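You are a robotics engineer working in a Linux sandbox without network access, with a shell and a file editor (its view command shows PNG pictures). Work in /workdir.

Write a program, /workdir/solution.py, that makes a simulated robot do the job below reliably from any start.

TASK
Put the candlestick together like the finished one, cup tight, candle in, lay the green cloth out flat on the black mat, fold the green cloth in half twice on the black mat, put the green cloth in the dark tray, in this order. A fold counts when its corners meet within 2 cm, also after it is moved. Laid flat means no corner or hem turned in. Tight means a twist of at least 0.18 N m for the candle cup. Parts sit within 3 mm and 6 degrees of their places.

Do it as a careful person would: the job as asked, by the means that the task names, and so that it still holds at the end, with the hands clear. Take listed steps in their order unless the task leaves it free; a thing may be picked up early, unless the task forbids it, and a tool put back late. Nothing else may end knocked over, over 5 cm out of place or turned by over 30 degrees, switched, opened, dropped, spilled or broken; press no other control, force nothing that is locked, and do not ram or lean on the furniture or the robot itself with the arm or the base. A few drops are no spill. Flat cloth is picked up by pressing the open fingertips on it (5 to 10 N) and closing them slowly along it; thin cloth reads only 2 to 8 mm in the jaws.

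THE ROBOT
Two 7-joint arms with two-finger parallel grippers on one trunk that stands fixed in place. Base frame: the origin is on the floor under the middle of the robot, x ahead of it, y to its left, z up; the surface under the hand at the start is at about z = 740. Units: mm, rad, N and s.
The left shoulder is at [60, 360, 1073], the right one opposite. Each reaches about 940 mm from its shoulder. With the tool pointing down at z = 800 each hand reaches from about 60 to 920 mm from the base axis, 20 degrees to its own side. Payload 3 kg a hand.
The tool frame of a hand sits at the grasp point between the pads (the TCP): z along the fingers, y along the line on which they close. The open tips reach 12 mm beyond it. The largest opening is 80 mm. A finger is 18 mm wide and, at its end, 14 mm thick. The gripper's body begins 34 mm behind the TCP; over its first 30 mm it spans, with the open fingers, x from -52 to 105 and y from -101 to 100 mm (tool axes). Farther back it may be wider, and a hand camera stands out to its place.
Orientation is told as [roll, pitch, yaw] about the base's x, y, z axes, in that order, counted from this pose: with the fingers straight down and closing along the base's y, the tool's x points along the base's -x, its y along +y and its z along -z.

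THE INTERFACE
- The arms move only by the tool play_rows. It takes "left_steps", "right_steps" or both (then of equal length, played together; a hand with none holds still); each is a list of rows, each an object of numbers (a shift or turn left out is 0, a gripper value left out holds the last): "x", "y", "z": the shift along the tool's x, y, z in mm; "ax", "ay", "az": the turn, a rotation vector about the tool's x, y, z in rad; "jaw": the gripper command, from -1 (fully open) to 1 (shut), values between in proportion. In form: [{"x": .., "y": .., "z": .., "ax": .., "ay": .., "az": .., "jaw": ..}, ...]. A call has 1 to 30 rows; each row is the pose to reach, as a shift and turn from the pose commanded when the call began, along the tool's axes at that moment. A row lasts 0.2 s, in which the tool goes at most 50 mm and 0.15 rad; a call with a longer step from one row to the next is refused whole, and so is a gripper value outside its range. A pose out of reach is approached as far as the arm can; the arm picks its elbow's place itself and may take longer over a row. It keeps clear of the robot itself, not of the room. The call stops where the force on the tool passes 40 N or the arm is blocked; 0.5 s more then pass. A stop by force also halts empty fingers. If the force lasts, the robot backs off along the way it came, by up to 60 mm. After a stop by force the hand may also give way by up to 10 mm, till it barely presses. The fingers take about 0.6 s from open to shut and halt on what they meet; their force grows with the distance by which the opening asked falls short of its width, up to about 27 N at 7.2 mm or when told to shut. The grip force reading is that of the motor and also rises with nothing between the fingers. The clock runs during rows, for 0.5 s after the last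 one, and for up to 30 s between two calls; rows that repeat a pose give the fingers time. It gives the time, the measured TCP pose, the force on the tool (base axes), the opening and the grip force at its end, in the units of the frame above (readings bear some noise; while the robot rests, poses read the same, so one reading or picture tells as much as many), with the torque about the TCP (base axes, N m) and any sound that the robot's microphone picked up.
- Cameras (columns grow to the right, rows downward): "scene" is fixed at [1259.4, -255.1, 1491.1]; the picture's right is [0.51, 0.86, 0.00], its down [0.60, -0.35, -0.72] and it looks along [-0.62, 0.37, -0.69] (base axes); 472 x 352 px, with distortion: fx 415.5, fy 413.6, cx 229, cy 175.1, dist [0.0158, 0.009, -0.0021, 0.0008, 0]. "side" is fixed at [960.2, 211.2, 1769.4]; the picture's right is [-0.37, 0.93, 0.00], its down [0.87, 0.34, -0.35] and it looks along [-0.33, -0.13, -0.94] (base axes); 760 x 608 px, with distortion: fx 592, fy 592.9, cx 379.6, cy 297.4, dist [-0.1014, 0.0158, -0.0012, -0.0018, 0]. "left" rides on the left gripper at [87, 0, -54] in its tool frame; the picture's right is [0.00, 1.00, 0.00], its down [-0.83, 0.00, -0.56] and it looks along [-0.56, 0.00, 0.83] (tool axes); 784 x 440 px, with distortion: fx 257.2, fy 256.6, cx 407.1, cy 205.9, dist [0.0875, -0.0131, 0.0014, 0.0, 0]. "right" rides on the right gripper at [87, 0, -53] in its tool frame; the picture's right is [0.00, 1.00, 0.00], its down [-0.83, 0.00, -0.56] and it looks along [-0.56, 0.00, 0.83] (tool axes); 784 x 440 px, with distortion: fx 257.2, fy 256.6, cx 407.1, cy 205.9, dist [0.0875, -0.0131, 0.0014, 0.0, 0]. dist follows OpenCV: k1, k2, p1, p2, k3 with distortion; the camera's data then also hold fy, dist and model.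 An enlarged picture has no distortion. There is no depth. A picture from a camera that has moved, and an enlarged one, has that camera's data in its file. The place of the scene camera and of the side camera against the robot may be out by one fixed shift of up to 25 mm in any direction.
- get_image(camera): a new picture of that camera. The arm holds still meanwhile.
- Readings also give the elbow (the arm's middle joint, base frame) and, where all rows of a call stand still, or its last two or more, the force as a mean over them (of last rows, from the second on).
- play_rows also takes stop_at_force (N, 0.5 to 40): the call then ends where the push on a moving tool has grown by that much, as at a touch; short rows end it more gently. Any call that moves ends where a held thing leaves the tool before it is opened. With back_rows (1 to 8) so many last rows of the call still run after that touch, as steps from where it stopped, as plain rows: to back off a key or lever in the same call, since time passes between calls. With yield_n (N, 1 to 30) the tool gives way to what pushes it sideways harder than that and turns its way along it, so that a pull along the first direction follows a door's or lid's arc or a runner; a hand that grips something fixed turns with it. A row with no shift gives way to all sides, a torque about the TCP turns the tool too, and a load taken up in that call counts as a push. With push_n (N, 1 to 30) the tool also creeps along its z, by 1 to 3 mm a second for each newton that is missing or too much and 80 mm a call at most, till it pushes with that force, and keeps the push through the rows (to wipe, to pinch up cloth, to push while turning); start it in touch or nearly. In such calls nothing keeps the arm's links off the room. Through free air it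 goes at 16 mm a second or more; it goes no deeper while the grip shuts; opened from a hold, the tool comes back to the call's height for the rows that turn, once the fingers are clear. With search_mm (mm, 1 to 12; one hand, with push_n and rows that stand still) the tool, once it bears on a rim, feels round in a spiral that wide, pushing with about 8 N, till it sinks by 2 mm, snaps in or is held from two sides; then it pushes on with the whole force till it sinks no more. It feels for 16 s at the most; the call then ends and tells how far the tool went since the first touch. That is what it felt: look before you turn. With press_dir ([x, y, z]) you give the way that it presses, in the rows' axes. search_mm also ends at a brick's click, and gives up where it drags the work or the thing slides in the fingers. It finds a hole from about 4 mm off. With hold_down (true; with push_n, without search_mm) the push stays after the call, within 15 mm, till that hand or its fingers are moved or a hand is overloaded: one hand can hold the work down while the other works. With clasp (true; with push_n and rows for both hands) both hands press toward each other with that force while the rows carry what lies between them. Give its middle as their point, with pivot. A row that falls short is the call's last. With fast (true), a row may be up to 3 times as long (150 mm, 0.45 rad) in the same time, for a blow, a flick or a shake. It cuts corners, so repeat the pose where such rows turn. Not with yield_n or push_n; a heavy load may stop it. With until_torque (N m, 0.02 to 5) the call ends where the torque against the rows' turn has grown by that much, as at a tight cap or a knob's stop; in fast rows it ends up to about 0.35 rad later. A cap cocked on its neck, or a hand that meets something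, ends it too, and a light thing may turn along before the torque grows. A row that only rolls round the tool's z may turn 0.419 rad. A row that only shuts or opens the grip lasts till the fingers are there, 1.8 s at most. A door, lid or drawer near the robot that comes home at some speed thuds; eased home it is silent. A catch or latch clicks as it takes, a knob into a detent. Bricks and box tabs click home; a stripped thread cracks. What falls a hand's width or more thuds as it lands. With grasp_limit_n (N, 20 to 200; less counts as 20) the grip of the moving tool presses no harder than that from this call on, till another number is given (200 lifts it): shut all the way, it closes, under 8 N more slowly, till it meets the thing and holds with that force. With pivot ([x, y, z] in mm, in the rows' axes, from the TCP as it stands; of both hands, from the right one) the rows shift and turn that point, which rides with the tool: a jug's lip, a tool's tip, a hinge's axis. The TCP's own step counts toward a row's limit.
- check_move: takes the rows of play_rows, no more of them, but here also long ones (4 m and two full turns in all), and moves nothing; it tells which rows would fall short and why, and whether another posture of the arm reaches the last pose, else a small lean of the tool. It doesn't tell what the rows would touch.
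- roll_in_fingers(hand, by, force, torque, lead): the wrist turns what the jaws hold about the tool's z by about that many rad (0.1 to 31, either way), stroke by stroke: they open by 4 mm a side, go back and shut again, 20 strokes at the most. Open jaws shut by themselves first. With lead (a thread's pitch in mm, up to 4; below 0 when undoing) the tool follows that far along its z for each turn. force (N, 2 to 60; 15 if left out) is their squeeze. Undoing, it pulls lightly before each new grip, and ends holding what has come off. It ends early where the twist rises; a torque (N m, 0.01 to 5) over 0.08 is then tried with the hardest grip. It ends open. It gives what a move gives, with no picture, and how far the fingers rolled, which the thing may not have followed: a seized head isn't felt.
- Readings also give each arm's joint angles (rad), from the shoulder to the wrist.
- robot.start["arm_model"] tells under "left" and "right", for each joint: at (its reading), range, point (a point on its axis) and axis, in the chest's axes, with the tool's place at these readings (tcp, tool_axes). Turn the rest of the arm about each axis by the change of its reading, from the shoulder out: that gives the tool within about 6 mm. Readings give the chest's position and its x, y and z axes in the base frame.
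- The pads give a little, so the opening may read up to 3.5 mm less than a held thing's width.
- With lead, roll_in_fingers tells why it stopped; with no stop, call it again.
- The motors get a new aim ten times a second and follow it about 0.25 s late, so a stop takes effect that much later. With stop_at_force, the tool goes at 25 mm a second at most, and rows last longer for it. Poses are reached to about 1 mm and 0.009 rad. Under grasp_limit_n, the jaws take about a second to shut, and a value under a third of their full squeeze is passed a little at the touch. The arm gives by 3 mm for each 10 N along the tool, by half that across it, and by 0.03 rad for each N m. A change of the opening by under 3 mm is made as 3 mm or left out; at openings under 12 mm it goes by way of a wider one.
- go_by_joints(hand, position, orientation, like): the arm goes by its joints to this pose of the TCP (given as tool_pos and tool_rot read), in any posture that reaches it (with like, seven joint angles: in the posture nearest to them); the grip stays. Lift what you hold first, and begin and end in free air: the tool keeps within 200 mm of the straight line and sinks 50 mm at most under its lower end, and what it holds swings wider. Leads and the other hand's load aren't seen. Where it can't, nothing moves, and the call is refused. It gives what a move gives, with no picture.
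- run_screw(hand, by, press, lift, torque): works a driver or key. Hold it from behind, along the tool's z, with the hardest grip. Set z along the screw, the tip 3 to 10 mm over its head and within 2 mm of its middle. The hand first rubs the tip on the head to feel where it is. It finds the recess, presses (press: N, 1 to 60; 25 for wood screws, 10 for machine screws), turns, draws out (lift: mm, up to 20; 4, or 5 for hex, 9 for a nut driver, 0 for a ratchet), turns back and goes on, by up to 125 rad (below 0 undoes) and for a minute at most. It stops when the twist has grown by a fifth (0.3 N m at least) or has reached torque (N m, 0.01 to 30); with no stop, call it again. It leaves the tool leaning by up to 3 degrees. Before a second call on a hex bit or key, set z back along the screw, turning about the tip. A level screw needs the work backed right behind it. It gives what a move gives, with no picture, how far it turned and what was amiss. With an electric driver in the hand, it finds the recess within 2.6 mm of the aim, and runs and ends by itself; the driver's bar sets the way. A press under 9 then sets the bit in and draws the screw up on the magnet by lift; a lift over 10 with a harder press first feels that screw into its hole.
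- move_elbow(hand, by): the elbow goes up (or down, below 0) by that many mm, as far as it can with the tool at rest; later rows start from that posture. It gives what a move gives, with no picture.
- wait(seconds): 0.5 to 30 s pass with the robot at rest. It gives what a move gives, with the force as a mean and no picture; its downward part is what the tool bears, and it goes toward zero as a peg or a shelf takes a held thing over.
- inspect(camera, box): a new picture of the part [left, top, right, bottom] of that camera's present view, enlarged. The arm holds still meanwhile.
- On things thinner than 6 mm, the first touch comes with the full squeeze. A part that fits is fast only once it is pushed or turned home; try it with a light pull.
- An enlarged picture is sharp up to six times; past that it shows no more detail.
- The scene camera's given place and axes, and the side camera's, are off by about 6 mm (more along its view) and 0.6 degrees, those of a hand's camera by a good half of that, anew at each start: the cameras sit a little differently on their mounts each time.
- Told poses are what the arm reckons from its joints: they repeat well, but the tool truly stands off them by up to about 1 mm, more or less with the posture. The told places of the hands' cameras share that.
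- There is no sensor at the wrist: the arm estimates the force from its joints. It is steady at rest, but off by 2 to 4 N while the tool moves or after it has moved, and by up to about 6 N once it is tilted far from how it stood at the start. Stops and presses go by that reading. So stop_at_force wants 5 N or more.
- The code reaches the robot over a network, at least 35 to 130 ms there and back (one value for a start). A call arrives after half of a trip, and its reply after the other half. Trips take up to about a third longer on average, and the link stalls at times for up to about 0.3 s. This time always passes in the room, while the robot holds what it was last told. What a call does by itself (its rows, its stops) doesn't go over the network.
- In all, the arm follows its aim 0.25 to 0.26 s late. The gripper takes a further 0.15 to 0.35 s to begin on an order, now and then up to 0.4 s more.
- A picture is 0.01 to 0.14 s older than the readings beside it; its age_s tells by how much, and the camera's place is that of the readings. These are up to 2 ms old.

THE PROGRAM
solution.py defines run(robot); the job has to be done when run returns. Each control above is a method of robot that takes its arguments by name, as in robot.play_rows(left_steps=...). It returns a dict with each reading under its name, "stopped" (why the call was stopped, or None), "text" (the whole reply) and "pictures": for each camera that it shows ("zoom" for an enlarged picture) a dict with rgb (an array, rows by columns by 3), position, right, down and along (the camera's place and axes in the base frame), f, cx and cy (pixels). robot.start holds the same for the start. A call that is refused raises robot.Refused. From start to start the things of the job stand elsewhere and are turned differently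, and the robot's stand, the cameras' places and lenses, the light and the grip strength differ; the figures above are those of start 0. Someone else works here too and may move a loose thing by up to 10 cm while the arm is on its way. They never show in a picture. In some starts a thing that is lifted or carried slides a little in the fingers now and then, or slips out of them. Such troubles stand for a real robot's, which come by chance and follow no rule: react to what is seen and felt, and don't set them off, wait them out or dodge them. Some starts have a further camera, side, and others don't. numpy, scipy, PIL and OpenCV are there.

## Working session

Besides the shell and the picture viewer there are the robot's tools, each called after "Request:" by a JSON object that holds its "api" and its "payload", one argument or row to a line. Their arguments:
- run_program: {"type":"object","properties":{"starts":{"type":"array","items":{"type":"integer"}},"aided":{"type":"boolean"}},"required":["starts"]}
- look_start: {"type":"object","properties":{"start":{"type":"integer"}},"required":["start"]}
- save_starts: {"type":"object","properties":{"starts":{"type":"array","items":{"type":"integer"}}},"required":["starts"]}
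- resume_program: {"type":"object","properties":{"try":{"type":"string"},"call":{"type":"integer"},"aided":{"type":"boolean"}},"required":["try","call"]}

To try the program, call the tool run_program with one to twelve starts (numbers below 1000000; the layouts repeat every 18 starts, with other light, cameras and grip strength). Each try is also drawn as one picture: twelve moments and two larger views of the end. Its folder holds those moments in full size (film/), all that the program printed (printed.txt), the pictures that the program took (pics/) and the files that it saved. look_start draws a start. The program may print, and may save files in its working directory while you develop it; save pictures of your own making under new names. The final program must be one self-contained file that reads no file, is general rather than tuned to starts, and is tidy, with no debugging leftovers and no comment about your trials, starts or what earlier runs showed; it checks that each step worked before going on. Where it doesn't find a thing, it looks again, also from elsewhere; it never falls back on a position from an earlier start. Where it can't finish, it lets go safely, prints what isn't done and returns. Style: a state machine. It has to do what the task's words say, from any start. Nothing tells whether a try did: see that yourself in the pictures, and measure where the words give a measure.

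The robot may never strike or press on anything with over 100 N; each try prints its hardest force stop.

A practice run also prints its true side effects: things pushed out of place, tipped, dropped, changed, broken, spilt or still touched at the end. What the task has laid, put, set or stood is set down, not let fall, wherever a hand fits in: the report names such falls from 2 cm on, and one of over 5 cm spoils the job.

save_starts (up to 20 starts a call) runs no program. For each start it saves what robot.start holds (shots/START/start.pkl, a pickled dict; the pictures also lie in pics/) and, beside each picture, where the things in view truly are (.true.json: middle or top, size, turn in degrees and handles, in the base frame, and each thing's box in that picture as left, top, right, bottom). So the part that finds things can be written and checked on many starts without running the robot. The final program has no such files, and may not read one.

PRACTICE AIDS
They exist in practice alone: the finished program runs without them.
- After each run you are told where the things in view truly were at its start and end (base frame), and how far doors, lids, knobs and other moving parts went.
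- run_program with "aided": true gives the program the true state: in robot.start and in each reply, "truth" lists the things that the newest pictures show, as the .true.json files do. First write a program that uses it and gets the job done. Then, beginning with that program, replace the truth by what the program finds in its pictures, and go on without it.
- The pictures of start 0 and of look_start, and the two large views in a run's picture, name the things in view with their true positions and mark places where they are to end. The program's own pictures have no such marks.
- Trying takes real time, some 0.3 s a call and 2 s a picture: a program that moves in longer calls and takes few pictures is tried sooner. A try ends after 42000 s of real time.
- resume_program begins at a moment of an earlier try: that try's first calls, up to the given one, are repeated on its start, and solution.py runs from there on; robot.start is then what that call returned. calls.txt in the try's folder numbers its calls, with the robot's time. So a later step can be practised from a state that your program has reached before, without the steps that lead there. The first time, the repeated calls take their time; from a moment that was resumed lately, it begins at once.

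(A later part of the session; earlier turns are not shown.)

```bash
cd /workdir; cat src/00_head.py src/10_geometry.py src/20_arms.py
```

```text
"""Put a candlestick together, then spread, fold and put away a cloth.

Lengths are in mm, angles in rad, all in the robot's base frame.  The file holds, in this order: poses and
cameras, the arms, seeing the table, keeping clear of things, the candlestick, the cloth, and the state machine.
"""
import dataclasses
import functools
import itertools
import math
from dataclasses import dataclass

import cv2
import numpy as np
from scipy import ndimage
from scipy.optimize import least_squares, linear_sum_assignment
from scipy.spatial import ConvexHull, KDTree
from scipy.spatial.transform import Rotation
from scipy.stats import siegelslopes

HANDS = ("left", "right")
SHOULDER = {"left": np.array([60.0, 360.0, 1073.0]), "right": np.array([60.0, -360.0, 1073.0])}
YAW_RANGE = {"left": (-3.35, 1.80), "right": (-1.80, 3.35)}  # about the way from the shoulder to the hand
ARM_SPAN = 719.0  # shoulder to wrist, stretched out
UPPER_ARM, FOREARM = 327.0, 393.0
WRIST_BACK, WRIST_ASIDE = 207.0, 88.0  # the wrist joint, from the TCP
TIP = 12.0  # the fingertips reach this far beyond the TCP
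TABLE_GUESS = 740.0
MAT_THICKNESS = 2.0
TRAY_RIM, TRAY_FLOOR = 25.0, 5.0
CLOTH_SIDE, STRIPE_PITCH, STRIPE_WIDTH = 292.0, 48.7, 9.5
UP = np.array([0.0, 0.0, 1.0])
SQUARE = np.array([[-1.0, -1.0, 0.0], [1.0, -1.0, 0.0], [1.0, 1.0, 0.0], [-1.0, 1.0, 0.0]])
FINGERS_DOWN = np.diag([-1.0, 1.0, -1.0])


class Setback(Exception):
    """A step did not work; the state machine looks again and tries anew."""


# ---------------------------------------------------------------------------------------------------------------
# Poses and cameras
# ---------------------------------------------------------------------------------------------------------------

def norm(v):
    return float(np.linalg.norm(v))


def unit(v):
    return np.asarray(v, float) / max(norm(v), 1e-9)


def way(angle):
    return np.array([math.cos(angle), math.sin(angle)])


def angle_of(v):
    return math.atan2(v[1], v[0])


def wrap(angle, period=2 * math.pi):
    return (angle + period / 2) % period - period / 2


def left_of(v):
    return np.array([-v[1], v[0]])


def at(xy, z):
    """Points of the plane, put at a height."""
    xy = np.asarray(xy, float)[..., :2]
    return np.concatenate([xy, np.broadcast_to(np.asarray(z, float)[..., None], xy.shape[:-1] + (1,))], -1)


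def lean_turn(lean):
    return Rotation.from_rotvec([lean[1], -lean[0], 0.0]).as_matrix()


class Pose:
    """A tool pose: the TCP, the yaw (not wrapped) and the lean, a level vector toward which the fingers point."""

    def __init__(self, point, yaw=0.0, lean=(0.0, 0.0)):
        self.point = np.array(point, float)
        self.yaw = float(yaw)
        self.lean = np.array(lean, float)
        self.axes = lean_turn(self.lean) @ Rotation.from_euler("z", self.yaw).as_matrix() @ FINGERS_DOWN

    @classmethod
    def from_axes(cls, point, axes, yaw_near):
        lean = unit(axes[:2, 2]) * math.atan2(norm(axes[:2, 2]), -axes[2, 2])
        upright = lean_turn(lean).T @ axes @ FINGERS_DOWN
        return cls(point, yaw_near + wrap(angle_of(upright[:2, 0]) - yaw_near), lean)

    def to(self, point):
        return Pose(point, self.yaw, self.lean)

    def moved(self, shift):
        return self.to(self.point + shift)

    def at_height(self, z):
        return self.to(at(self.point, z))

    def turned(self, angle):
        return Pose(self.point, self.yaw + angle, self.lean)

    def swung(self, angle):
        """Turned about the vertical, lean and all."""
        return Pose(self.point, self.yaw + angle, norm(self.lean) * way(angle_of(self.lean) + angle))

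    def blend(self, other, share):
        pairs = ((self.point, other.point), (self.yaw, other.yaw), (self.lean, other.lean))
        return Pose(*(a + share * (b - a) for a, b in pairs))

    def angle_to(self, other):
        return abs(other.yaw - self.yaw) + norm(other.lean - self.lean)

    def place(self, points):
        """Tool coordinates to base coordinates."""
        return self.point + np.asarray(points) @ self.axes.T


def heading(hand, point):
    return angle_of(np.asarray(point)[:2] - SHOULDER[hand][:2])


def wrist_of(hand, pose):
    along = pose.axes[:, 2]
    back = pose.point - WRIST_BACK * along
    home = SHOULDER[hand] - back
    return back + WRIST_ASIDE * unit(home - (home @ along) * along)


def reach_left(hand, pose):
    """How much farther the arm could stretch in this pose."""
    return ARM_SPAN - norm(wrist_of(hand, pose) - SHOULDER[hand])


def yaw_allowed(hand, pose):
    low, high = YAW_RANGE[hand]
    return low <= pose.yaw - heading(hand, pose.point) <= high


def drawn_in(hand, pose, spare=4.0):
    """The pose, moved level toward the shoulder as far as the reach demands."""
    inward = at(-3.0 * way(heading(hand, pose.point)), 0.0)
    nearer = (pose.moved(count * inward) for count in range(100))
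    return next((pose for pose in nearer if reach_left(hand, pose) >= spare), pose)


def within_reach(hand, point, yaw, spare=8.0, most=0.7):
    """The pose at this point that leans outward no more than the reach demands, or None."""
    for tilt in np.arange(0.0, most + 1e-6, 0.025):
        pose = Pose(point, yaw, tilt * way(heading(hand, point)))
        if reach_left(hand, pose) >= spare:
            return pose
    return None


class View:
    """A picture with the camera that took it."""

    def __init__(self, picture, camera):
        self.camera = camera
        self.rgb = np.ascontiguousarray(picture["rgb"], np.uint8)
        self.told_position = np.array(picture["position"], float)
        told = np.array([picture["right"], picture["down"], picture["along"]], float).T
        self.told_axes = Rotation.from_matrix(told).as_matrix()
        self.focal = np.array([picture["f"], picture.get("fy", picture["f"])], float)
        self.middle = np.array([picture["cx"], picture["cy"]], float)
        self.dist = np.array(picture.get("dist", np.zeros(5)), float)
        self.size = np.array(self.rgb.shape[1::-1])
        self.hidden = np.zeros(self.rgb.shape[:2], np.uint8)
        self.correct(np.zeros(6))

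    def hsv(self):
        """Hue (degrees, red in the middle of -60 to 300), saturation and value of each pixel."""
        smooth = cv2.GaussianBlur(self.rgb.astype(np.float32) / 255, (0, 0), 0.8)
        hue, saturation, value = cv2.split(cv2.cvtColor(smooth, cv2.COLOR_RGB2HSV))
        return (hue + 60) % 360 - 60, saturation, value

    def tint(self):
        """Green over red, blue over green and the green itself, each as a share of the table top's."""
        red, green, blue = cv2.split(cv2.GaussianBlur(self.rgb.astype(np.float32), (0, 0), 0.7) + 2.0)
        maps = green / red, blue / green, green
        wood = (np.abs(maps[0] - 0.86) < 0.1) & (np.abs(maps[1] - 0.76) < 0.14) & (red > 60)
        usual = [np.median(values[wood]) for values in maps] if wood.mean() > 0.05 else (0.86, 0.76, 120.0)
        return tuple(values / level for values, level in zip(maps, usual))

    def paint(self, mask, points, value=1):
        """Draw a convex solid into a mask of this picture."""
        pixels = self.project(points)
        pixels = pixels[pixels[:, 0] > -1e4]
        if len(pixels) > 2:
            cv2.fillConvexPoly(mask, cv2.convexHull(np.round(pixels * 16).astype(np.int32)), value, shift=4)
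        return mask

    def correct(self, error):
        """Allow for the camera's seat on its mount: a shift and a turn, in the camera's axes."""
        self.position = self.told_position + self.told_axes @ error[:3]
        self.axes = self.told_axes @ Rotation.from_rotvec(error[3:]).as_matrix()
        return self

    def project(self, points):
        """Pixels of points; those behind or far beside the camera land outside the picture."""
        local = (np.asarray(points, float) - self.position) @ self.axes
        depth = np.maximum(local[..., 2], 1e-3)
        x, y = local[..., 0] / depth, local[..., 1] / depth
        r2 = x * x + y * y
        k1, k2, p1, p2, k3 = self.dist
        gain = 1 + r2 * (k1 + r2 * (k2 + r2 * k3))
        bent = np.stack([x * gain + 2 * p1 * x * y + p2 * (r2 + 2 * x * x),
                         y * gain + p1 * (r2 + 2 * y * y) + 2 * p2 * x * y], -1)
        return np.where((r2 < 4.0)[..., None], bent * self.focal + self.middle, -1e4)

    def sees(self, points, border=2.0):
        """Which points lie in the picture and not behind a hand."""
        pixels = self.project(points)
        inside = np.all((pixels >= border) & (pixels <= self.size - 1 - border), -1)
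        index = np.clip(pixels, 0, self.size - 1).astype(int)
        return inside & (self.hidden[index[..., 1], index[..., 0]] == 0)

    def on_plane(self, pixels, z):
        """Where the rays through these pixels meet the level plane at z."""
        flat = (np.asarray(pixels, float).reshape(-1, 1, 2) - self.middle) / self.focal
        flat = cv2.undistortPoints(flat, np.eye(3), self.dist).reshape(-1, 2)
        rays = at(flat, 1.0) @ self.axes.T
        return self.position + rays * ((z - self.position[2]) / np.minimum(rays[:, 2], -1e-3))[:, None]

    def sample(self, points, image=None):
        """The picture's values (or those of a map made from it) at a 2-D array of points."""
        pixels = self.project(points).astype(np.float32)
        image = self.rgb if image is None else np.asarray(image, np.float32)
        return cv2.remap(image, pixels[..., 0], pixels[..., 1], cv2.INTER_LINEAR)


class Grid:
    """A patch of the table as an array: rows along x, columns along y."""

    def __init__(self, low, high, cell):
        self.low, self.cell = np.array(low, float), cell
        steps = [np.arange(a, b, cell) for a, b in zip(low, high)]
        self.xy = np.stack(np.meshgrid(*steps, indexing="ij"), -1)
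        self.shape = self.xy.shape[:2]

    def lookup(self, array, points, outside=0):
        index = np.round((np.asarray(points)[..., :2] - self.low) / self.cell).astype(int)
        inside = np.all((index >= 0) & (index < self.shape), -1)
        index = np.clip(index, 0, np.array(self.shape) - 1)
        return np.where(inside, array[index[..., 0], index[..., 1]], outside)

    def outline(self, mask):
        """The points round the largest patch of a mask, anticlockwise from above."""
        contours, _ = cv2.findContours(mask.astype(np.uint8), cv2.RETR_EXTERNAL, cv2.CHAIN_APPROX_NONE)
        contour = max(contours, key=cv2.contourArea)[:, 0, ::-1].astype(np.float32)
        turning = 1 if cv2.contourArea(contour, oriented=True) > 0 else -1
        return self.low + contour[::turning].astype(float) * self.cell


@dataclass
class Rectangle:
    """A level rectangle whose first axis is the one nearest to the base's x."""
    centre: np.ndarray
    size: np.ndarray
    yaw: float

    @classmethod
    def around(cls, points):
        centre, size, degrees = cv2.minAreaRect(np.asarray(points, np.float32))
        yaw = wrap(math.radians(degrees), math.pi / 2)
        swapped = abs(wrap(math.radians(degrees) - yaw, math.pi)) > 1.0
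        return cls(np.array(centre), np.array(size[::-1] if swapped else size), yaw)

    @property
    def axes(self):
        return np.array([way(self.yaw), left_of(way(self.yaw))])

    def place(self, local):
        return self.centre + np.asarray(local, float) @ self.axes

    def local(self, points):
        return (np.asarray(points, float)[..., :2] - self.centre) @ self.axes.T

    def corners(self):
        """Near right, far right, far left, near left."""
        return self.place(np.array([[-1, -1], [1, -1], [1, 1], [-1, 1]]) * self.size / 2)

    def outside(self, points):
        """How far points lie outside (below 0: inside)."""
        return np.max(np.abs(self.local(points)) - self.size / 2, -1)


def box_corners(x, y, z):
    return np.array(list(itertools.product(x, y, z)), float)


def hand_solids(opening):
    """A hand as convex solids, each given by its corners in the tool frame; the fingers come first."""
    half = opening / 2
    finger = np.r_[box_corners((-10, 10), (half, half + 14), (-8, TIP)),
                   box_corners((-11, 11), (half + 4, half + 29), (-34, -24))]
    ring = np.array([way(angle) for angle in np.linspace(0, 2 * math.pi, 10, endpoint=False)])
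    return [finger, finger * [1, -1, 1],
            box_corners((-22, 22), (-101, 101), (-100, -34)),
            box_corners((-52, -22), (-16, 16), (-78, -43)),
            box_corners((72, 105), (-15, 15), (-78, -44)),
            box_corners((22, 80), (-8, 8), (-100, -72)),
            box_corners((-25, 25), (0, 92), (-145, -110)),
            np.r_[at(46 * ring, -100), at(55 * ring, -210)]]


@functools.cache
def hand_skin(opening):
    """Points all over each solid of a hand."""
    return [filled(corners, 9.0) for corners in hand_solids(opening)]


def filled(corners, spacing):
    """Points all over a convex solid."""
    hull = ConvexHull(corners)
    points = [corners]
    for a, b, c in corners[hull.simplices]:
        count = math.ceil(max(norm(b - a), norm(c - a), norm(c - b)) / spacing)
        shares = np.array([(i, j) for i in range(count + 1) for j in range(count + 1 - i)]) / count
        points.append(a + shares @ np.array([b - a, c - a]))
    points = np.concatenate(points)
    return points[np.unique(np.round(points / (0.7 * spacing)), axis=0, return_index=True)[1]]


# ---------------------------------------------------------------------------------------------------------------
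# The arms
# ---------------------------------------------------------------------------------------------------------------

class Arms:
    """Moves the hands through poses given in the base frame, and takes pictures."""

    ROWS_PER_CALL = 30
    TURN_PER_ROW = 0.135
    ROLL_PER_ROW = 0.38

    def __init__(self, robot):
        self.robot = robot
        self.reading = robot.start
        self.fell_short = False
        self.camera_error = {hand: np.zeros(6) for hand in HANDS}
        self.aim = {hand: self.pose(hand) for hand in HANDS}
        self.unsure = dict.fromkeys(HANDS, False)

    def pose(self, hand):
        """The measured pose; the last joint tells how far the wrist is wound up."""
        point = self.reading[hand + "_tool_pos"]
        axes = Rotation.from_euler("xyz", self.reading[hand + "_tool_rot"]).as_matrix() @ FINGERS_DOWN
        wound = self.reading[hand + "_joint angles"][6]
        return Pose.from_axes(point, axes, heading(hand, point) + (wound if hand == "left" else -wound))

    def width(self, hand):
        return self.reading[hand + "_width"]

    def force(self, hand):
        return np.array(self.reading[hand + "_ft_force"], float)

    def twist(self, hand):
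        return self.reading[hand + "_torque"][2]

    def row(self, hand, pose, width):
        start = self.aim[hand]
        shift = start.axes.T @ (pose.point - start.point)
        turn = Rotation.from_matrix(start.axes.T @ pose.axes).as_rotvec()
        if norm(pose.lean - start.lean) < 1e-9:
            turn = np.array([0.0, 0.0, start.yaw - pose.yaw])
        elif abs(pose.yaw - start.yaw) > math.pi:
            turn *= 1 - 2 * math.pi / norm(turn)
        row = dict(zip(("x", "y", "z", "ax", "ay", "az"), map(float, np.r_[shift, turn])))
        if width is not None:
            row["jaw"] = float(np.clip(1 - width / 40, -1, 1))
        return row

    def play(self, poses, widths=None, **options):
        """One call: for each hand a list of poses, one to a row, and maybe one of openings.  Tells why it stopped."""
        steps = {hand + "_steps": [self.row(hand, pose, widths[hand][i] if widths else None)
                                   for i, pose in enumerate(rows)] for hand, rows in poses.items()}
        before = dict(self.aim)
        self.reading = self.robot.play_rows(**steps, **options)
        stopped = self.reading["stopped"]
        self.fell_short = "out of reach" in self.reading["text"]
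        for hand, rows in poses.items():
            self.track_aim(hand, [before[hand]] + rows, stopped, "push_n" in options)
        return stopped

    def track_aim(self, hand, rows, stopped, pushed):
        """Rows count from the commanded pose, which is not told: follow it from the rows and the readings.

        A push leaves it deeper than the hand is; by how much shows after the next move through free air."""
        measured = self.pose(hand)
        free = norm(self.force(hand)) < 7.0
        if stopped or pushed or self.fell_short:
            self.aim[hand], self.unsure[hand] = measured, pushed and not stopped
        elif self.unsure[hand] and free and norm(rows[-1].point - rows[0].point) > 10.0:
            self.aim[hand], self.unsure[hand] = measured, False
        else:
            astray = norm(measured.point - rows[-1].point) > 4.0 or rows[-1].angle_to(measured) > 0.05
            self.aim[hand] = rows[-1].blend(measured, free * (0.6 if astray else 0.25))

    def follow(self, paths, step=40.0, width=None, rest=0, **options):
        """Go through waypoints, both hands in step.  Tells why it stopped, or None."""
        rows = {hand: [] for hand in paths}
        here = {hand: self.aim[hand] for hand in paths}
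        for leg in zip(*paths.values()):
            goals = dict(zip(paths, leg))
            count = max(self.rows_needed(here[hand], goals[hand], step) for hand in paths)
            for hand in paths:
                rows[hand] += [here[hand].blend(goals[hand], (i + 1) / count) for i in range(count)]
            here = goals
        rows = {hand: poses + poses[-1:] * rest for hand, poses in rows.items()}
        total = len(next(iter(rows.values())))
        first = 0
        while first < total:
            last = self.end_of_call(rows, first, total)
            part = {hand: poses[first:last] for hand, poses in rows.items()}
            widths = None if width is None else {hand: [width] * (last - first) for hand in paths}
            if any(self.rows_needed(self.aim[hand], part[hand][0], 46.0, 0.148) > 1 for hand in paths):
                stopped = self.follow({hand: part[hand][:1] for hand in paths}, min(step, 30.0), width, **options)
                last = first + 1
            else:
                stopped = self.play(part, widths, **options)
            if stopped:
                return stopped
            first = last
        return None

    def rows_needed(self, start, goal, step, turn=TURN_PER_ROW):
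        only_rolls = norm(goal.point - start.point) < 1e-6 and norm(goal.lean - start.lean) < 1e-9
        turns = start.angle_to(goal) / (self.ROLL_PER_ROW + 1e-6 if only_rolls else turn)
        return max(1, math.ceil(max(norm(goal.point - start.point) / step, turns) - 1e-6))

    def end_of_call(self, rows, first, total):
        """A call takes 30 rows and well under half a turn."""
        last = first + 1
        while last < min(total, first + self.ROWS_PER_CALL) and all(
                self.aim[hand].angle_to(poses[last]) < 2.9 for hand, poses in rows.items()):
            last += 1
        return last

    def can_follow(self, paths):
        """Whether the robot reckons that it can go through these waypoints."""
        rows = {hand: [] for hand in paths}
        here = {hand: self.aim[hand] for hand in paths}
        for leg in zip(*paths.values()):
            goals = dict(zip(paths, leg))
            count = max(self.rows_needed(here[hand], goals[hand], 600.0, 1.2) for hand in paths)
            for hand in paths:
                rows[hand] += [self.row(hand, here[hand].blend(goals[hand], (i + 1) / count), None)
                               for i in range(count)]
            here = goals
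        try:
            reply = self.robot.check_move(**{hand + "_steps": steps for hand, steps in rows.items()})
        except self.robot.Refused:
            return False
        return "would fall short" not in reply["text"]

    def move(self, hand, *poses, **options):
        return self.follow({hand: poses}, **options)

    def roll(self, hand, angle, per_row=ROLL_PER_ROW, **options):
        """Turn a hand about its own axis, in one call."""
        count = max(1, math.ceil(abs(angle) / per_row))
        return self.play({hand: [self.aim[hand].turned(angle * (k + 1) / count) for k in range(count)]}, **options)

    def centre(self, hand, offset, xy):
        """Bring a point that rides with the tool over a place, going by the readings."""
        for _ in range(3):
            miss = xy - self.pose(hand).place(offset)[:2]
            if norm(miss) > 0.45:
                self.move(hand, self.aim[hand].moved(at(0.85 * miss, 0.0)))

    def jaws(self, width, *hands, **options):
        """Open or shut the jaws; a call that ends early, as when soft things give, is repeated."""
        for _ in range(4):
            if not self.play({hand: [self.aim[hand]] for hand in hands}, {hand: [width] for hand in hands}, **options):
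                return

    def wait(self, seconds):
        self.reading = self.robot.wait(seconds=seconds)

    def view(self, picture, camera):
        view = View(picture, camera).correct(self.camera_error[camera])
        for hand in HANDS:
            solids = hand_skin(4 * round(self.width(hand) / 4))
            for points in solids[:3] if hand == camera else solids:
                view.paint(view.hidden, self.pose(hand).place(points))
        margin = 2 * int(view.focal[0] / 60) + 1
        view.hidden = cv2.dilate(view.hidden, np.ones((margin, margin), np.uint8))
        return view

    def look(self, camera):
        return self.view(self.robot.get_image(camera=camera)["pictures"][camera], camera)

    def lens(self, hand):
        """The hand's camera as it stands now, without a new picture."""
        start = self.robot.start
        view = View(start["pictures"][hand], hand)
        axes = Rotation.from_euler("xyz", start[hand + "_tool_rot"]).as_matrix() @ FINGERS_DOWN
        pose = self.pose(hand)
        view.told_position = pose.place(axes.T @ (view.told_position - start[hand + "_tool_pos"]))
        view.told_axes = pose.axes @ axes.T @ view.told_axes
        return view.correct(self.camera_error[hand])

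    def zoom(self, hand, points):
        """An enlarged picture from the hand's camera that takes in these points."""
        lens = self.lens(hand)
        pixels = np.clip(lens.project(points).reshape(-1, 2), 0, lens.size)
        low, high = pixels.min(0), pixels.max(0)
        size = lens.size * np.clip(np.max((high - low) / lens.size), 1 / 6, 0.95)
        corner = np.clip((low + high - size) / 2, 0, lens.size - size)
        box = [int(v) for v in np.r_[corner, corner + size]]
        return self.view(self.robot.inspect(camera=hand, box=box)["pictures"]["zoom"], hand)
```

```bash
cd /workdir; cat src/30_table.py src/50_bench.py
```

```text
# ---------------------------------------------------------------------------------------------------------------
# Seeing the table: colours, the mat, the tray and the cloth
# ---------------------------------------------------------------------------------------------------------------

def green(view):
    hue, saturation, value = view.hsv
    return (hue > 100) & (hue < 178) & (saturation > 0.2) & (saturation * value > 0.03)


def black(view):
    _, saturation, value = view.hsv
    return (saturation * value < 0.06) & (value < 0.36)


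def brown(view):
    green_share, blue_share, _ = view.tint
    return closed((green_share < 1.0) & (blue_share > 1.15 * green_share), 2)


def disc(radius):
    size = 2 * int(round(radius)) + 1
    return cv2.getStructuringElement(cv2.MORPH_ELLIPSE, (size, size))


def opened(mask, radius):
    return cv2.morphologyEx(mask.astype(np.uint8), cv2.MORPH_OPEN, disc(radius)) > 0


def closed(mask, radius):
    return cv2.morphologyEx(mask.astype(np.uint8), cv2.MORPH_CLOSE, disc(radius)) > 0


def grown(mask, radius):
    return cv2.dilate(mask.astype(np.uint8), disc(radius)) > 0


def patches(mask):
    """The connected patches of a mask, largest first."""
    count, labels, stats, _ = cv2.connectedComponentsWithStats(mask.astype(np.uint8))
    return [labels == k for k in sorted(range(1, count), key=lambda k: -stats[k, cv2.CC_STAT_AREA])[:40]]


def seen_as(colour, views, grid, z):
    """The cells of a level plane that have this colour in most of the views that show them."""
    points = at(grid.xy, z)
    shown = np.array([view.sees(points) for view in views])
    votes = np.array([view.sample(points, colour(view)) for view in views])
    return (votes * shown).sum(0) > 0.5 * shown.sum(0)


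def cloth_pixels(view):
    """Green, with the white stripes that lie between or beside it."""
    hue, saturation, value = view.hsv
    body = opened(green(view), 1)
    reach = view.focal[0] * 16.0 / (view.position[2] - TABLE_GUESS)
    gap = cv2.distanceTransform((~body).astype(np.uint8), cv2.DIST_L2, 3)
    mat_level = value[black(view) & (gap > reach) & (gap < 3 * reach)]
    bright = value > 1.6 * (np.median(mat_level) if len(mat_level) > 50 else 0.2)
    stripes = bright & ((saturation < 0.17) | ((hue > 55) & (hue < 190))) & (gap < reach)
    return closed(body | stripes, max(1, reach / 8)) & (view.hidden == 0)


def find_mat(views, table_z):
    """The large black square, roughly; None if no view shows it."""
    grid = Grid((350, -700), (1250, 700), 3.0)
    dark = seen_as(lambda view: black(view) | cloth_pixels(view), views, grid, table_z + MAT_THICKNESS)
    for patch in patches(opened(ndimage.binary_fill_holes(dark), 8)):
        mat = Rectangle.around(grid.xy[patch])
        if 250 < mat.size.min() and mat.size.max() < 520 and patch.sum() * grid.cell ** 2 > 0.8 * mat.size.prod():
            return mat
    return None


def mat_edge_pixels(view, mat, table_z, reach):
    """Pixels on the mat's edges, each with the number of its edge and the height of the rim that shows."""
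    found = []
    offsets = np.linspace(-reach - 3, reach + 3, 61)
    corners = mat.corners()
    for edge in range(4):
        start, end = corners[edge], corners[(edge + 1) % 4]
        outward = -left_of(unit(end - start))
        z = table_z + (0.0 if (view.position[:2] - start) @ outward > 0 else MAT_THICKNESS)
        feet = start + np.linspace(0.04, 0.96, 24)[:, None] * (end - start)
        points = at(feet[:, None] + offsets[:, None] * outward, z)
        levels = ndimage.uniform_filter1d(view.sample(points, view.rgb[..., 0]), 3, axis=1)
        for line, level, shown in zip(points, levels, view.sees(points, 6).all(1)):
            inside, outside = level[:6].mean(), level[-6:].mean()
            bright = level > (inside + outside) / 2
            steps = np.flatnonzero(np.diff(bright))
            if shown and inside < 85 and outside > 1.7 * inside and len(steps) == 1:
                k = steps[0]
                share = ((inside + outside) / 2 - level[k]) / (level[k + 1] - level[k])
                found.append((*view.project(line[k] + share * (line[k + 1] - line[k])), edge, z))
    return np.array(found).reshape(-1, 4)


def fit_mat_and_cameras(views, mat, table_z):
    """The mat's edges must coincide in all views: that tells how each hand's camera sits on its mount."""
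    spread = np.array([3.0, 3.0, 3.0, 0.006, 0.006, 0.006])

    def unpack(x):
        return Rectangle(x[:2], x[2:4], x[4] / 200), {hand: x[5 + 6 * k:11 + 6 * k] * spread
                                                      for k, hand in enumerate(HANDS)}

    def misses(x, marks):
        rectangle, errors = unpack(x)
        parts = [0.3 * x[5:]]
        for view, mark in zip(views, marks):
            if len(mark):
                local = rectangle.local(view.correct(errors[view.camera]).on_plane(mark[:, :2], mark[:, 3]))
                edge = mark[:, 2].astype(int)
                axis, sign = (edge + 1) % 2, np.array([-1, 1, 1, -1])[edge]
                parts.append(sign * local[np.arange(len(edge)), axis] - rectangle.size[axis] / 2)
        return np.concatenate(parts)

    x = np.r_[mat.centre, mat.size, mat.yaw * 200, np.zeros(12)]
    for reach in (16.0, 6.0, 3.0):
        marks = [mat_edge_pixels(view, unpack(x)[0], table_z, reach) for view in views]
        x = least_squares(misses, x, args=(marks,), loss="soft_l1", f_scale=0.4).x
        rest = misses(x, marks)[12:]
    mat, errors = unpack(x)
    for view in views:
        view.correct(errors[view.camera])
    if len(rest) < 100 or np.median(np.abs(rest)) > 1.0:
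        raise Setback("the mat's edges do not agree between the pictures")
    return mat, errors


def find_tray(views, table_z):
    """The rim of the dark tray, or None.  Only steep views count, for its floor shines in the others."""
    grid = Grid((450, -700), (1150, 800), 2.5)
    points = at(grid.xy, table_z + TRAY_RIM)
    shown = np.array([view.sees(points) & (np.linalg.norm(grid.xy - view.position[:2], axis=-1) < 480.0)
                      for view in views])
    votes = np.array([view.sample(points, brown(view)) > 0.5 for view in views]) & shown
    dark = ndimage.binary_fill_holes(votes.sum(0) > 0.7 * shown.sum(0))
    for patch in patches(opened(dark, 10)):
        tray = Rectangle.around(grid.xy[patch])
        if 190 < tray.size.min() and tray.size.max() < 260 and patch.sum() * grid.cell ** 2 > 0.9 * tray.size.prod():
            return tray
    return None


def map_table(views, mat, grid, table_z):
    """Where the table is, and how high things may stand on it: all space is solid that no view looks through."""
    bare = []
    for view in views:
        green_share, blue_share, _ = view.tint
        wood = (np.abs(green_share - 1.0) < 0.09) & (blue_share > 0.86) & (blue_share < 1.3)
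        mask = view.paint(wood.astype(np.uint8), at(grid.xy[mat.outside(grid.xy) < 3.0], table_z))
        bare.append(opened(mask | cloth_pixels(view), 2) & (view.hidden == 0))

    def looked_through(points):
        pixels = [np.clip(view.project(points), 0, view.size - 1).round().astype(int) for view in views]
        return sum(view.sees(points) & mask[spots[..., 1], spots[..., 0]]
                   for view, mask, spots in zip(views, bare, pixels))

    free = looked_through(at(grid.xy, table_z))
    wood = patches(opened(free > 1, 2))[0]
    hull = cv2.convexHull(np.argwhere(wood)[:, ::-1].astype(np.int32))
    columns = np.flatnonzero(wood.any(0))
    fronts = grid.xy[wood.argmax(0)[columns], columns]
    slope, start = siegelslopes(*fronts.T)
    top = (cv2.fillConvexPoly(np.zeros(grid.shape, np.uint8), hull, 1) > 0) & (grid.xy @ [1.0, -slope] >= start)
    solid, heights = opened(top & (free == 0), 1), np.zeros(grid.shape)
    for height in np.arange(10.0, 290.0, 10.0):
        heights[solid] = height
        solid[solid] = looked_through(at(grid.xy[solid], table_z + height)) == 0
    return top, heights


@dataclass
class Tip:
    """A point of the cloth's outline that is worth a pinch."""
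    point: np.ndarray
    inward: np.ndarray
    sides: np.ndarray  # the ways in which the outline leaves it
    likeness: float  # how well it looks like one of the cloth's own corners, up to 1


class Shape:
    """The cloth from above."""

    def __init__(self, view, z, around):
        self.grid = Grid(np.asarray(around) - 330, np.asarray(around) + 330, 1.0)
        points = at(self.grid.xy, z)
        found = patches(opened(closed(view.sample(points, cloth_pixels(view)) > 0.5, 2), 1.5))
        if not found or found[0].sum() < 3000:
            raise Setback("the cloth is not in view")
        self.mask = ndimage.binary_fill_holes(found[0])
        self.shown = view.sees(points)
        self.outline = self.grid.outline(self.mask)
        self.area = float(self.mask.sum())
        self.centre = self.grid.xy[self.mask].mean(0)
        colour = view.sample(points).astype(float) + 1
        paleness = colour[..., 0] / colour[..., 1]
        self.stripes = self.mask & (paleness > (np.percentile(paleness[self.mask], 35) + 1) / 2)

    @property
    def whole(self):
        return bool(self.shown[grown(self.mask, 3)].all())

    def covers(self, points):
        return self.grid.lookup(self.mask, points, False)

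    def corners(self):
        """The outline's points nearest to the corners of the rectangle round it."""
        return [self.outline[np.argmin(np.linalg.norm(self.outline - corner, axis=1))]
                for corner in Rectangle.around(self.outline).corners()]

    def corner_gaps(self):
        """For each corner of a four-sided shape: where its two hems would meet, and how far the cloth stays short of it."""
        frame, found = Rectangle.around(self.outline), []
        local = frame.local(self.outline)
        for signs in SQUARE[:, :2]:
            inset = frame.size / 2 - local * signs
            hems = []
            for along, across in (inset.T, inset.T[::-1]):
                on_hem = (along > 35.0) & (along < 110.0) & (across < 35.0)
                hems.append(np.polyfit(along[on_hem], across[on_hem], 1) if on_hem.sum() > 10 else np.zeros(2))
            (slope, start), (other_slope, other_start) = hems
            meeting = np.linalg.solve([[-slope, 1.0], [1.0, -other_slope]], [start, other_start])
            found.append((frame.place((frame.size / 2 - meeting) * signs), (inset - meeting).sum(1).min() / math.sqrt(2)))
        return found

    def tips(self, bluntest=2.45):
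        ring = ndimage.gaussian_filter1d(self.outline, 1.5, axis=0, mode="wrap")
        back, ahead = np.roll(ring, 22, 0) - ring, np.roll(ring, -22, 0) - ring
        angles = np.arctan2(ahead[:, 0] * back[:, 1] - ahead[:, 1] * back[:, 0], (back * ahead).sum(1)) % (2 * math.pi)
        sharpest = ndimage.minimum_filter1d(angles, 25, mode="wrap")
        tips = []
        for k in np.flatnonzero((angles == sharpest) & (angles < bluntest)):
            around = np.roll(self.outline, 50 - k, 0)[:101]
            if self.grid.lookup(self.shown, around[50] + 8 * box_corners((-1, 1), (-1, 1), (0,))[:, :2]).all():
                near = around[40:61]
                point = near[np.argmin(near @ (unit(back[k]) + unit(ahead[k])))]
                sides = np.array([unit(around[80:92].mean(0) - around[55:62].mean(0)),
                                  unit(around[9:21].mean(0) - around[39:46].mean(0))])
                tips.append(Tip(point, unit(sides.sum(0)), sides, self.corner_likeness(point, sides)))
        return tips

    def hem_ends(self, tip):
        """How far the outline runs straight on from a tip: a point near the end of each long run."""
        ring = np.roll(self.outline, -np.argmin(np.linalg.norm(self.outline - tip.point, axis=1)), 0) - tip.point
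        ends = []
        for turning in (1, -1):
            run = ring[::turning]
            straight = [k for k in range(40, min(len(run) // 2, 330), 4) if norm(run[k]) < CLOTH_SIDE
                        and np.abs(run[:k] @ left_of(unit(run[k]))).max() < 8.0]
            if straight and norm(run[straight[-1]]) > 175.0:
                along = unit(run[straight[-1]])
                for back in (30.0, 70.0):
                    point = tip.point + run[np.argmin(np.abs(run[:straight[-1]] @ along - norm(run[straight[-1]]) + back))]
                    ends.append(Tip(point, turning * left_of(along), np.array([along, -along]), 0.0))
        return ends

    def weave(self, point):
        """The direction of the threads near a point, up to a quarter turn."""
        slopes = np.gradient(ndimage.gaussian_filter(self.stripes.astype(float), 2.0))
        slope = slopes[0] + 1j * slopes[1]
        weight = np.exp(-((self.grid.xy - point) ** 2).sum(-1) / 35.0 ** 2) * ~grown(~self.mask, 4)
        return float(np.angle((weight * slope ** 4 / (np.abs(slope) ** 2 + 1e-9)).sum()) / 4)

    def corner_likeness(self, point, sides):
        """A true corner is square, and the stripes run along one of its hems at their proper distances."""
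        along, across = np.meshgrid(np.arange(4.0, 46.0, 2.0), np.arange(1.0, 66.0, 1.0))
        best = 0.0
        for first, second in (sides, sides[::-1]):
            for slant in np.linspace(-0.2, 0.2, 5):
                spots = point + along[..., None] * first + (across + slant * along)[..., None] * second
                inside = self.covers(spots)
                seen = self.grid.lookup(self.stripes, spots, False)
                for start, scale in itertools.product((0.0, STRIPE_WIDTH), (0.86, 0.93, 1.0, 1.06)):
                    due = (across / scale + start) % STRIPE_PITCH < STRIPE_WIDTH
                    due &= inside & (across > 1.5 * start)
                    overlap = 2 * (seen & due).sum() / (seen.sum() + due.sum() + 1)
                    best = max(best, overlap * min(1.0, inside.mean() + 0.1))
        return best * math.exp(-(sides[0] @ sides[1] / 0.55) ** 2)


# ---------------------------------------------------------------------------------------------------------------
# Keeping clear of things
# ---------------------------------------------------------------------------------------------------------------

def hand_points(pose, opening, solids=slice(None)):
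    return pose.place(np.concatenate(hand_skin(4 * math.ceil(opening / 4))[solids]))


def forearm_points(hand, pose):
    """The underside of the wrist and of the forearm, with the elbow up."""
    wrist = wrist_of(hand, pose)
    span = min(norm(wrist - SHOULDER[hand]), ARM_SPAN)
    line = unit(wrist - SHOULDER[hand])
    along = (UPPER_ARM ** 2 - FOREARM ** 2 + span ** 2) / (2 * span)
    elbow = SHOULDER[hand] + along * line + math.sqrt(max(UPPER_ARM ** 2 - along ** 2, 0)) * unit(UP - line[2] * line)
    spine = np.r_[np.linspace(pose.point - WRIST_BACK * pose.axes[:, 2], wrist, 5), np.linspace(wrist, elbow, 16)]
    aside = at(left_of(unit(line[:2])), 0.0)
    rib = np.array([88.0 * math.cos(a) * aside - 64.0 * math.sin(a) * UP for a in np.linspace(0, math.pi, 11)])
    return (spine[:, None] + rib).reshape(-1, 3)


def gap_between_hands(poses, opening):
    left, right = (hand_points(poses[hand], opening)[::2] for hand in HANDS)
    return min(float(KDTree(left).query(right, distance_upper_bound=60.0)[0].min()), 60.0)


class Bench:
    """What is known of the table, and how the hands get about above it."""

    CRUISE = 320.0  # over the table: above all that stands within reach

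    def __init__(self, robot):
        self.arms = Arms(robot)
        self.table_z = TABLE_GUESS
        self.mat = self.tray = None
        self.grid = Grid((400, -750), (1150, 850), 5.0)
        self.top = np.ones(self.grid.shape, bool)  # where the table is
        self.padded = []  # the heights of the things that are not to be moved, with ever wider margins
        self.standing = {}  # the job's things, each as upright cylinders: (place, radius, height)

    @property
    def mat_z(self):
        return self.table_z + MAT_THICKNESS

    def spot(self, place):
        """The point of the table top, or of the mat, at a place."""
        return at(place, self.mat_z if self.mat.outside(place) < 0 else self.table_z)

    def room(self, points, ignore=()):
        """The least distance from these points to the things on the table, up to 30 mm."""
        height = points[:, 2] - self.table_z
        least = 30.0
        for margin, heights in self.padded:
            if np.any(height < self.grid.lookup(heights, points, -99.0)):
                least = margin - 5.0
                break
        for name, cylinders in self.standing.items():
            for place, radius, top in () if name in ignore else cylinders:
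                aside, above = np.linalg.norm(points[:, :2] - place, axis=1) - radius, height - top
                distance = np.hypot(np.maximum(aside, 0), np.maximum(above, 0)) + np.minimum(np.maximum(aside, above), 0)
                least = min(least, float(distance.min()))
        return least

    def note_heights(self, heights):
        self.padded = [(margin, np.where(tall > 0, tall + margin, -99.0)) for margin in (0.0, 5.0, 10.0, 20.0, 30.0)
                       for tall in [cv2.dilate(heights, disc(margin / self.grid.cell))]]

    def room_for(self, hand, pose, opening, ignore=()):
        return self.room(np.r_[hand_points(pose, opening), forearm_points(hand, pose)], ignore)

    def free_places(self, radius, wish, enough, ignore=()):
        """Places on the bare table for a round thing, best first: with enough room round it, and near a wish."""
        bare = self.top & (self.padded[0][1] < 0) & (self.mat.outside(self.grid.xy) > 0)
        room = (ndimage.distance_transform_edt(bare) - 0.5) * self.grid.cell
        for name, cylinders in self.standing.items():
            for place, wide, _ in () if name in ignore else cylinders:
                room = np.minimum(room, np.linalg.norm(self.grid.xy - place, axis=-1) - wide)
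        places, room = self.grid.xy[room > radius + 4.0], room[room > radius + 4.0] - radius
        return places[np.argsort(0.05 * np.linalg.norm(places - wish, axis=1) - np.minimum(room, enough))]

    def resting(self, pose, opening, z, hover=0.0):
        """The pose raised or lowered till the fingertips hover over a plane, the rest of the hand clear of it."""
        tips = hand_points(pose, opening, slice(2))[:, 2].min() - z - hover
        body = hand_points(pose, opening, slice(2, None))[:, 2].min() - z - 6.0
        return pose.moved(-UP * min(tips, body))

    def aloft(self, hand, point, yaw):
        pose = within_reach(hand, at(point, self.table_z + self.CRUISE), yaw, most=1.0)
        if pose is None:
            raise Setback("a place is out of reach")
        return pose

    def rise(self, *hands):
        """Straight up to cruising height."""
        low = [hand for hand in hands if self.arms.aim[hand].point[2] < self.table_z + self.CRUISE - 15.0]
        paths = {}
        for hand in low:
            here = self.arms.aim[hand]
            top = here.at_height(self.table_z + self.CRUISE)
            paths[hand] = [drawn_in(hand, here.blend(top, 0.4)), drawn_in(hand, top, 10.0)]
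        if paths:
            self.arms.follow(paths, step=44.0)

    def parking(self, hand, yaw=None):
        side = 310.0 if hand == "left" else -390.0
        middle = 90.0 if self.mat is None else self.mat.centre[1]
        return Pose((530.0, middle + side, self.table_z + self.CRUISE), self.arms.aim[hand].yaw if yaw is None else yaw)

    def park(self, *hands):
        self.rise(*hands)
        away = [hand for hand in hands if norm(self.arms.aim[hand].point - self.parking(hand).point) > 20.0]
        paths = {}
        for hand in away:
            spot = self.parking(hand)
            low, high = heading(hand, spot.point) + np.array(YAW_RANGE[hand])
            paths[hand] = [self.parking(hand, np.clip(spot.yaw, low, high))]
        if paths:
            self.arms.follow(paths, step=44.0)

    def cruise(self, hand, pose, **options):
        """Up, and across to a pose at cruising height; wide turns are made on the spot, where they go faster."""
        self.rise(hand)
        here = self.arms.aim[hand]
        turn = pose.yaw - here.yaw
        on_the_way = max(norm(pose.point - here.point) / 44.0 * Arms.TURN_PER_ROW - norm(pose.lean - here.lean), 0.3)
        first = here.turned(turn - math.copysign(on_the_way, turn))
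        path = [first, pose] if abs(turn) > on_the_way + 0.5 and yaw_allowed(hand, first) else [pose]
        if self.arms.move(hand, *path, step=44.0, **options):
            raise Setback("the " + hand + " hand was stopped on its way")

    def overhead(self, hand, point, height=400.0):
        """The pose from which the hand's camera looks straight down on a point."""
        for lean in np.arange(0.4, 0.75, 0.05):
            pose = Pose(np.zeros(3), math.pi if hand == "right" else -math.pi, (lean, 0.0))
            pose = pose.to(at(point, self.table_z + height) - pose.place([87.0, 0.0, -54.0]))
            if reach_left(hand, pose) > 8.0:
                return pose
        return self.overhead(hand, point - 20.0 * way(heading(hand, point)), height)

    def looks_from(self, hand, poses):
        self.park(*(other for other in HANDS if other != hand))
        views = []
        for pose in poses:
            self.cruise(hand, pose, width=80.0)
            views.append(self.arms.look(hand))
        return views

    def look_beside_mat(self, shift=0.0):
        """Views from all round of the table on the right of the mat."""
        middle = self.mat.centre + shift
        poses = [self.aloft("right", middle + offset, yaw) for offset, yaw in
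                 (((-10, -150), -1.2), ((-130, -130), 0.0), ((-130, -360), 0.0), ((-90, -650), 1.4))]
        return self.looks_from("right", poses + [self.overhead("right", middle + [30, -310], 385.0)])

    def find_mat(self):
        views = [self.arms.look(hand) for hand in HANDS]
        for hand, yaw in itertools.product(HANDS, (0.0, -0.9, 0.9)):
            self.mat = find_mat(views, self.table_z)
            if self.mat:
                return views
            views += self.looks_from(hand, [self.parking(hand, yaw)])
        raise Setback("the black mat is not to be seen")

    def touch_mat(self, views):
        """Feel the table's height, on a part of the mat that is in plain view."""
        arms, grid = self.arms, self.grid
        bare = seen_as(lambda view: black(view) & ~cloth_pixels(view), views, grid, self.mat_z)
        room = grid.cell * ndimage.distance_transform_edt(bare & (self.mat.outside(grid.xy) < 0))
        merit = np.minimum(room, 40.0) - 0.02 * np.linalg.norm(grid.xy - self.mat.place([-140.0, -40.0]), axis=-1)
        spot = grid.xy[np.unravel_index(np.argmax(merit), grid.shape)]
        touching = Pose(at(spot, self.mat_z + TIP), -1.1)
        self.cruise("right", self.aloft("right", spot, touching.yaw), width=0.0)
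        arms.move("right", touching.moved(UP * 25.0))
        stopped = arms.move("right", touching.moved(-UP * 20.0), step=3.0, stop_at_force=8.0)
        felt = arms.pose("right").point[2] - TIP - MAT_THICKNESS
        self.rise("right")
        if not stopped:
            raise Setback("the table was not felt")
        self.table_z = felt

    def survey(self):
        """Find the mat, the tray and all that stands about, and how the cameras sit.  Gives the parts' stances."""
        self.rise(*HANDS)
        views = self.find_mat()
        middle = self.mat.centre
        views += self.looks_from("left", [self.overhead("left", middle + [-15, 40]),
                                          self.aloft("left", middle + [-150, 300], 0.0)])
        self.park("left")
        self.touch_mat(views)
        beside = self.look_beside_mat()
        views += beside + self.looks_from("right", [self.overhead("right", middle + [-15, -20]),
                                                    self.aloft("right", middle + [-20, -170], 1.57)])
        self.mat, self.arms.camera_error = fit_mat_and_cameras(views, self.mat, self.table_z)
        self.tray = find_tray(views, self.table_z)
        if self.tray is None:
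            raise Setback("the dark tray is not to be seen")
        self.top, heights = map_table(views, self.mat, self.grid, self.table_z)
        parts = find_parts(beside, PARTS, self.table_z)
        for part, stance in parts.items():
            heights[np.linalg.norm(self.grid.xy - stance.place, axis=-1) < part.radius + 16.0] = 0.0
        outside = self.tray.outside(self.grid.xy)
        heights[outside < 15.0] = 0.0
        heights[(outside < 2.5) & (outside > -7.5)] = TRAY_RIM
        self.note_heights(np.where(heights > 180.0, 280.0, heights))
        return parts
```

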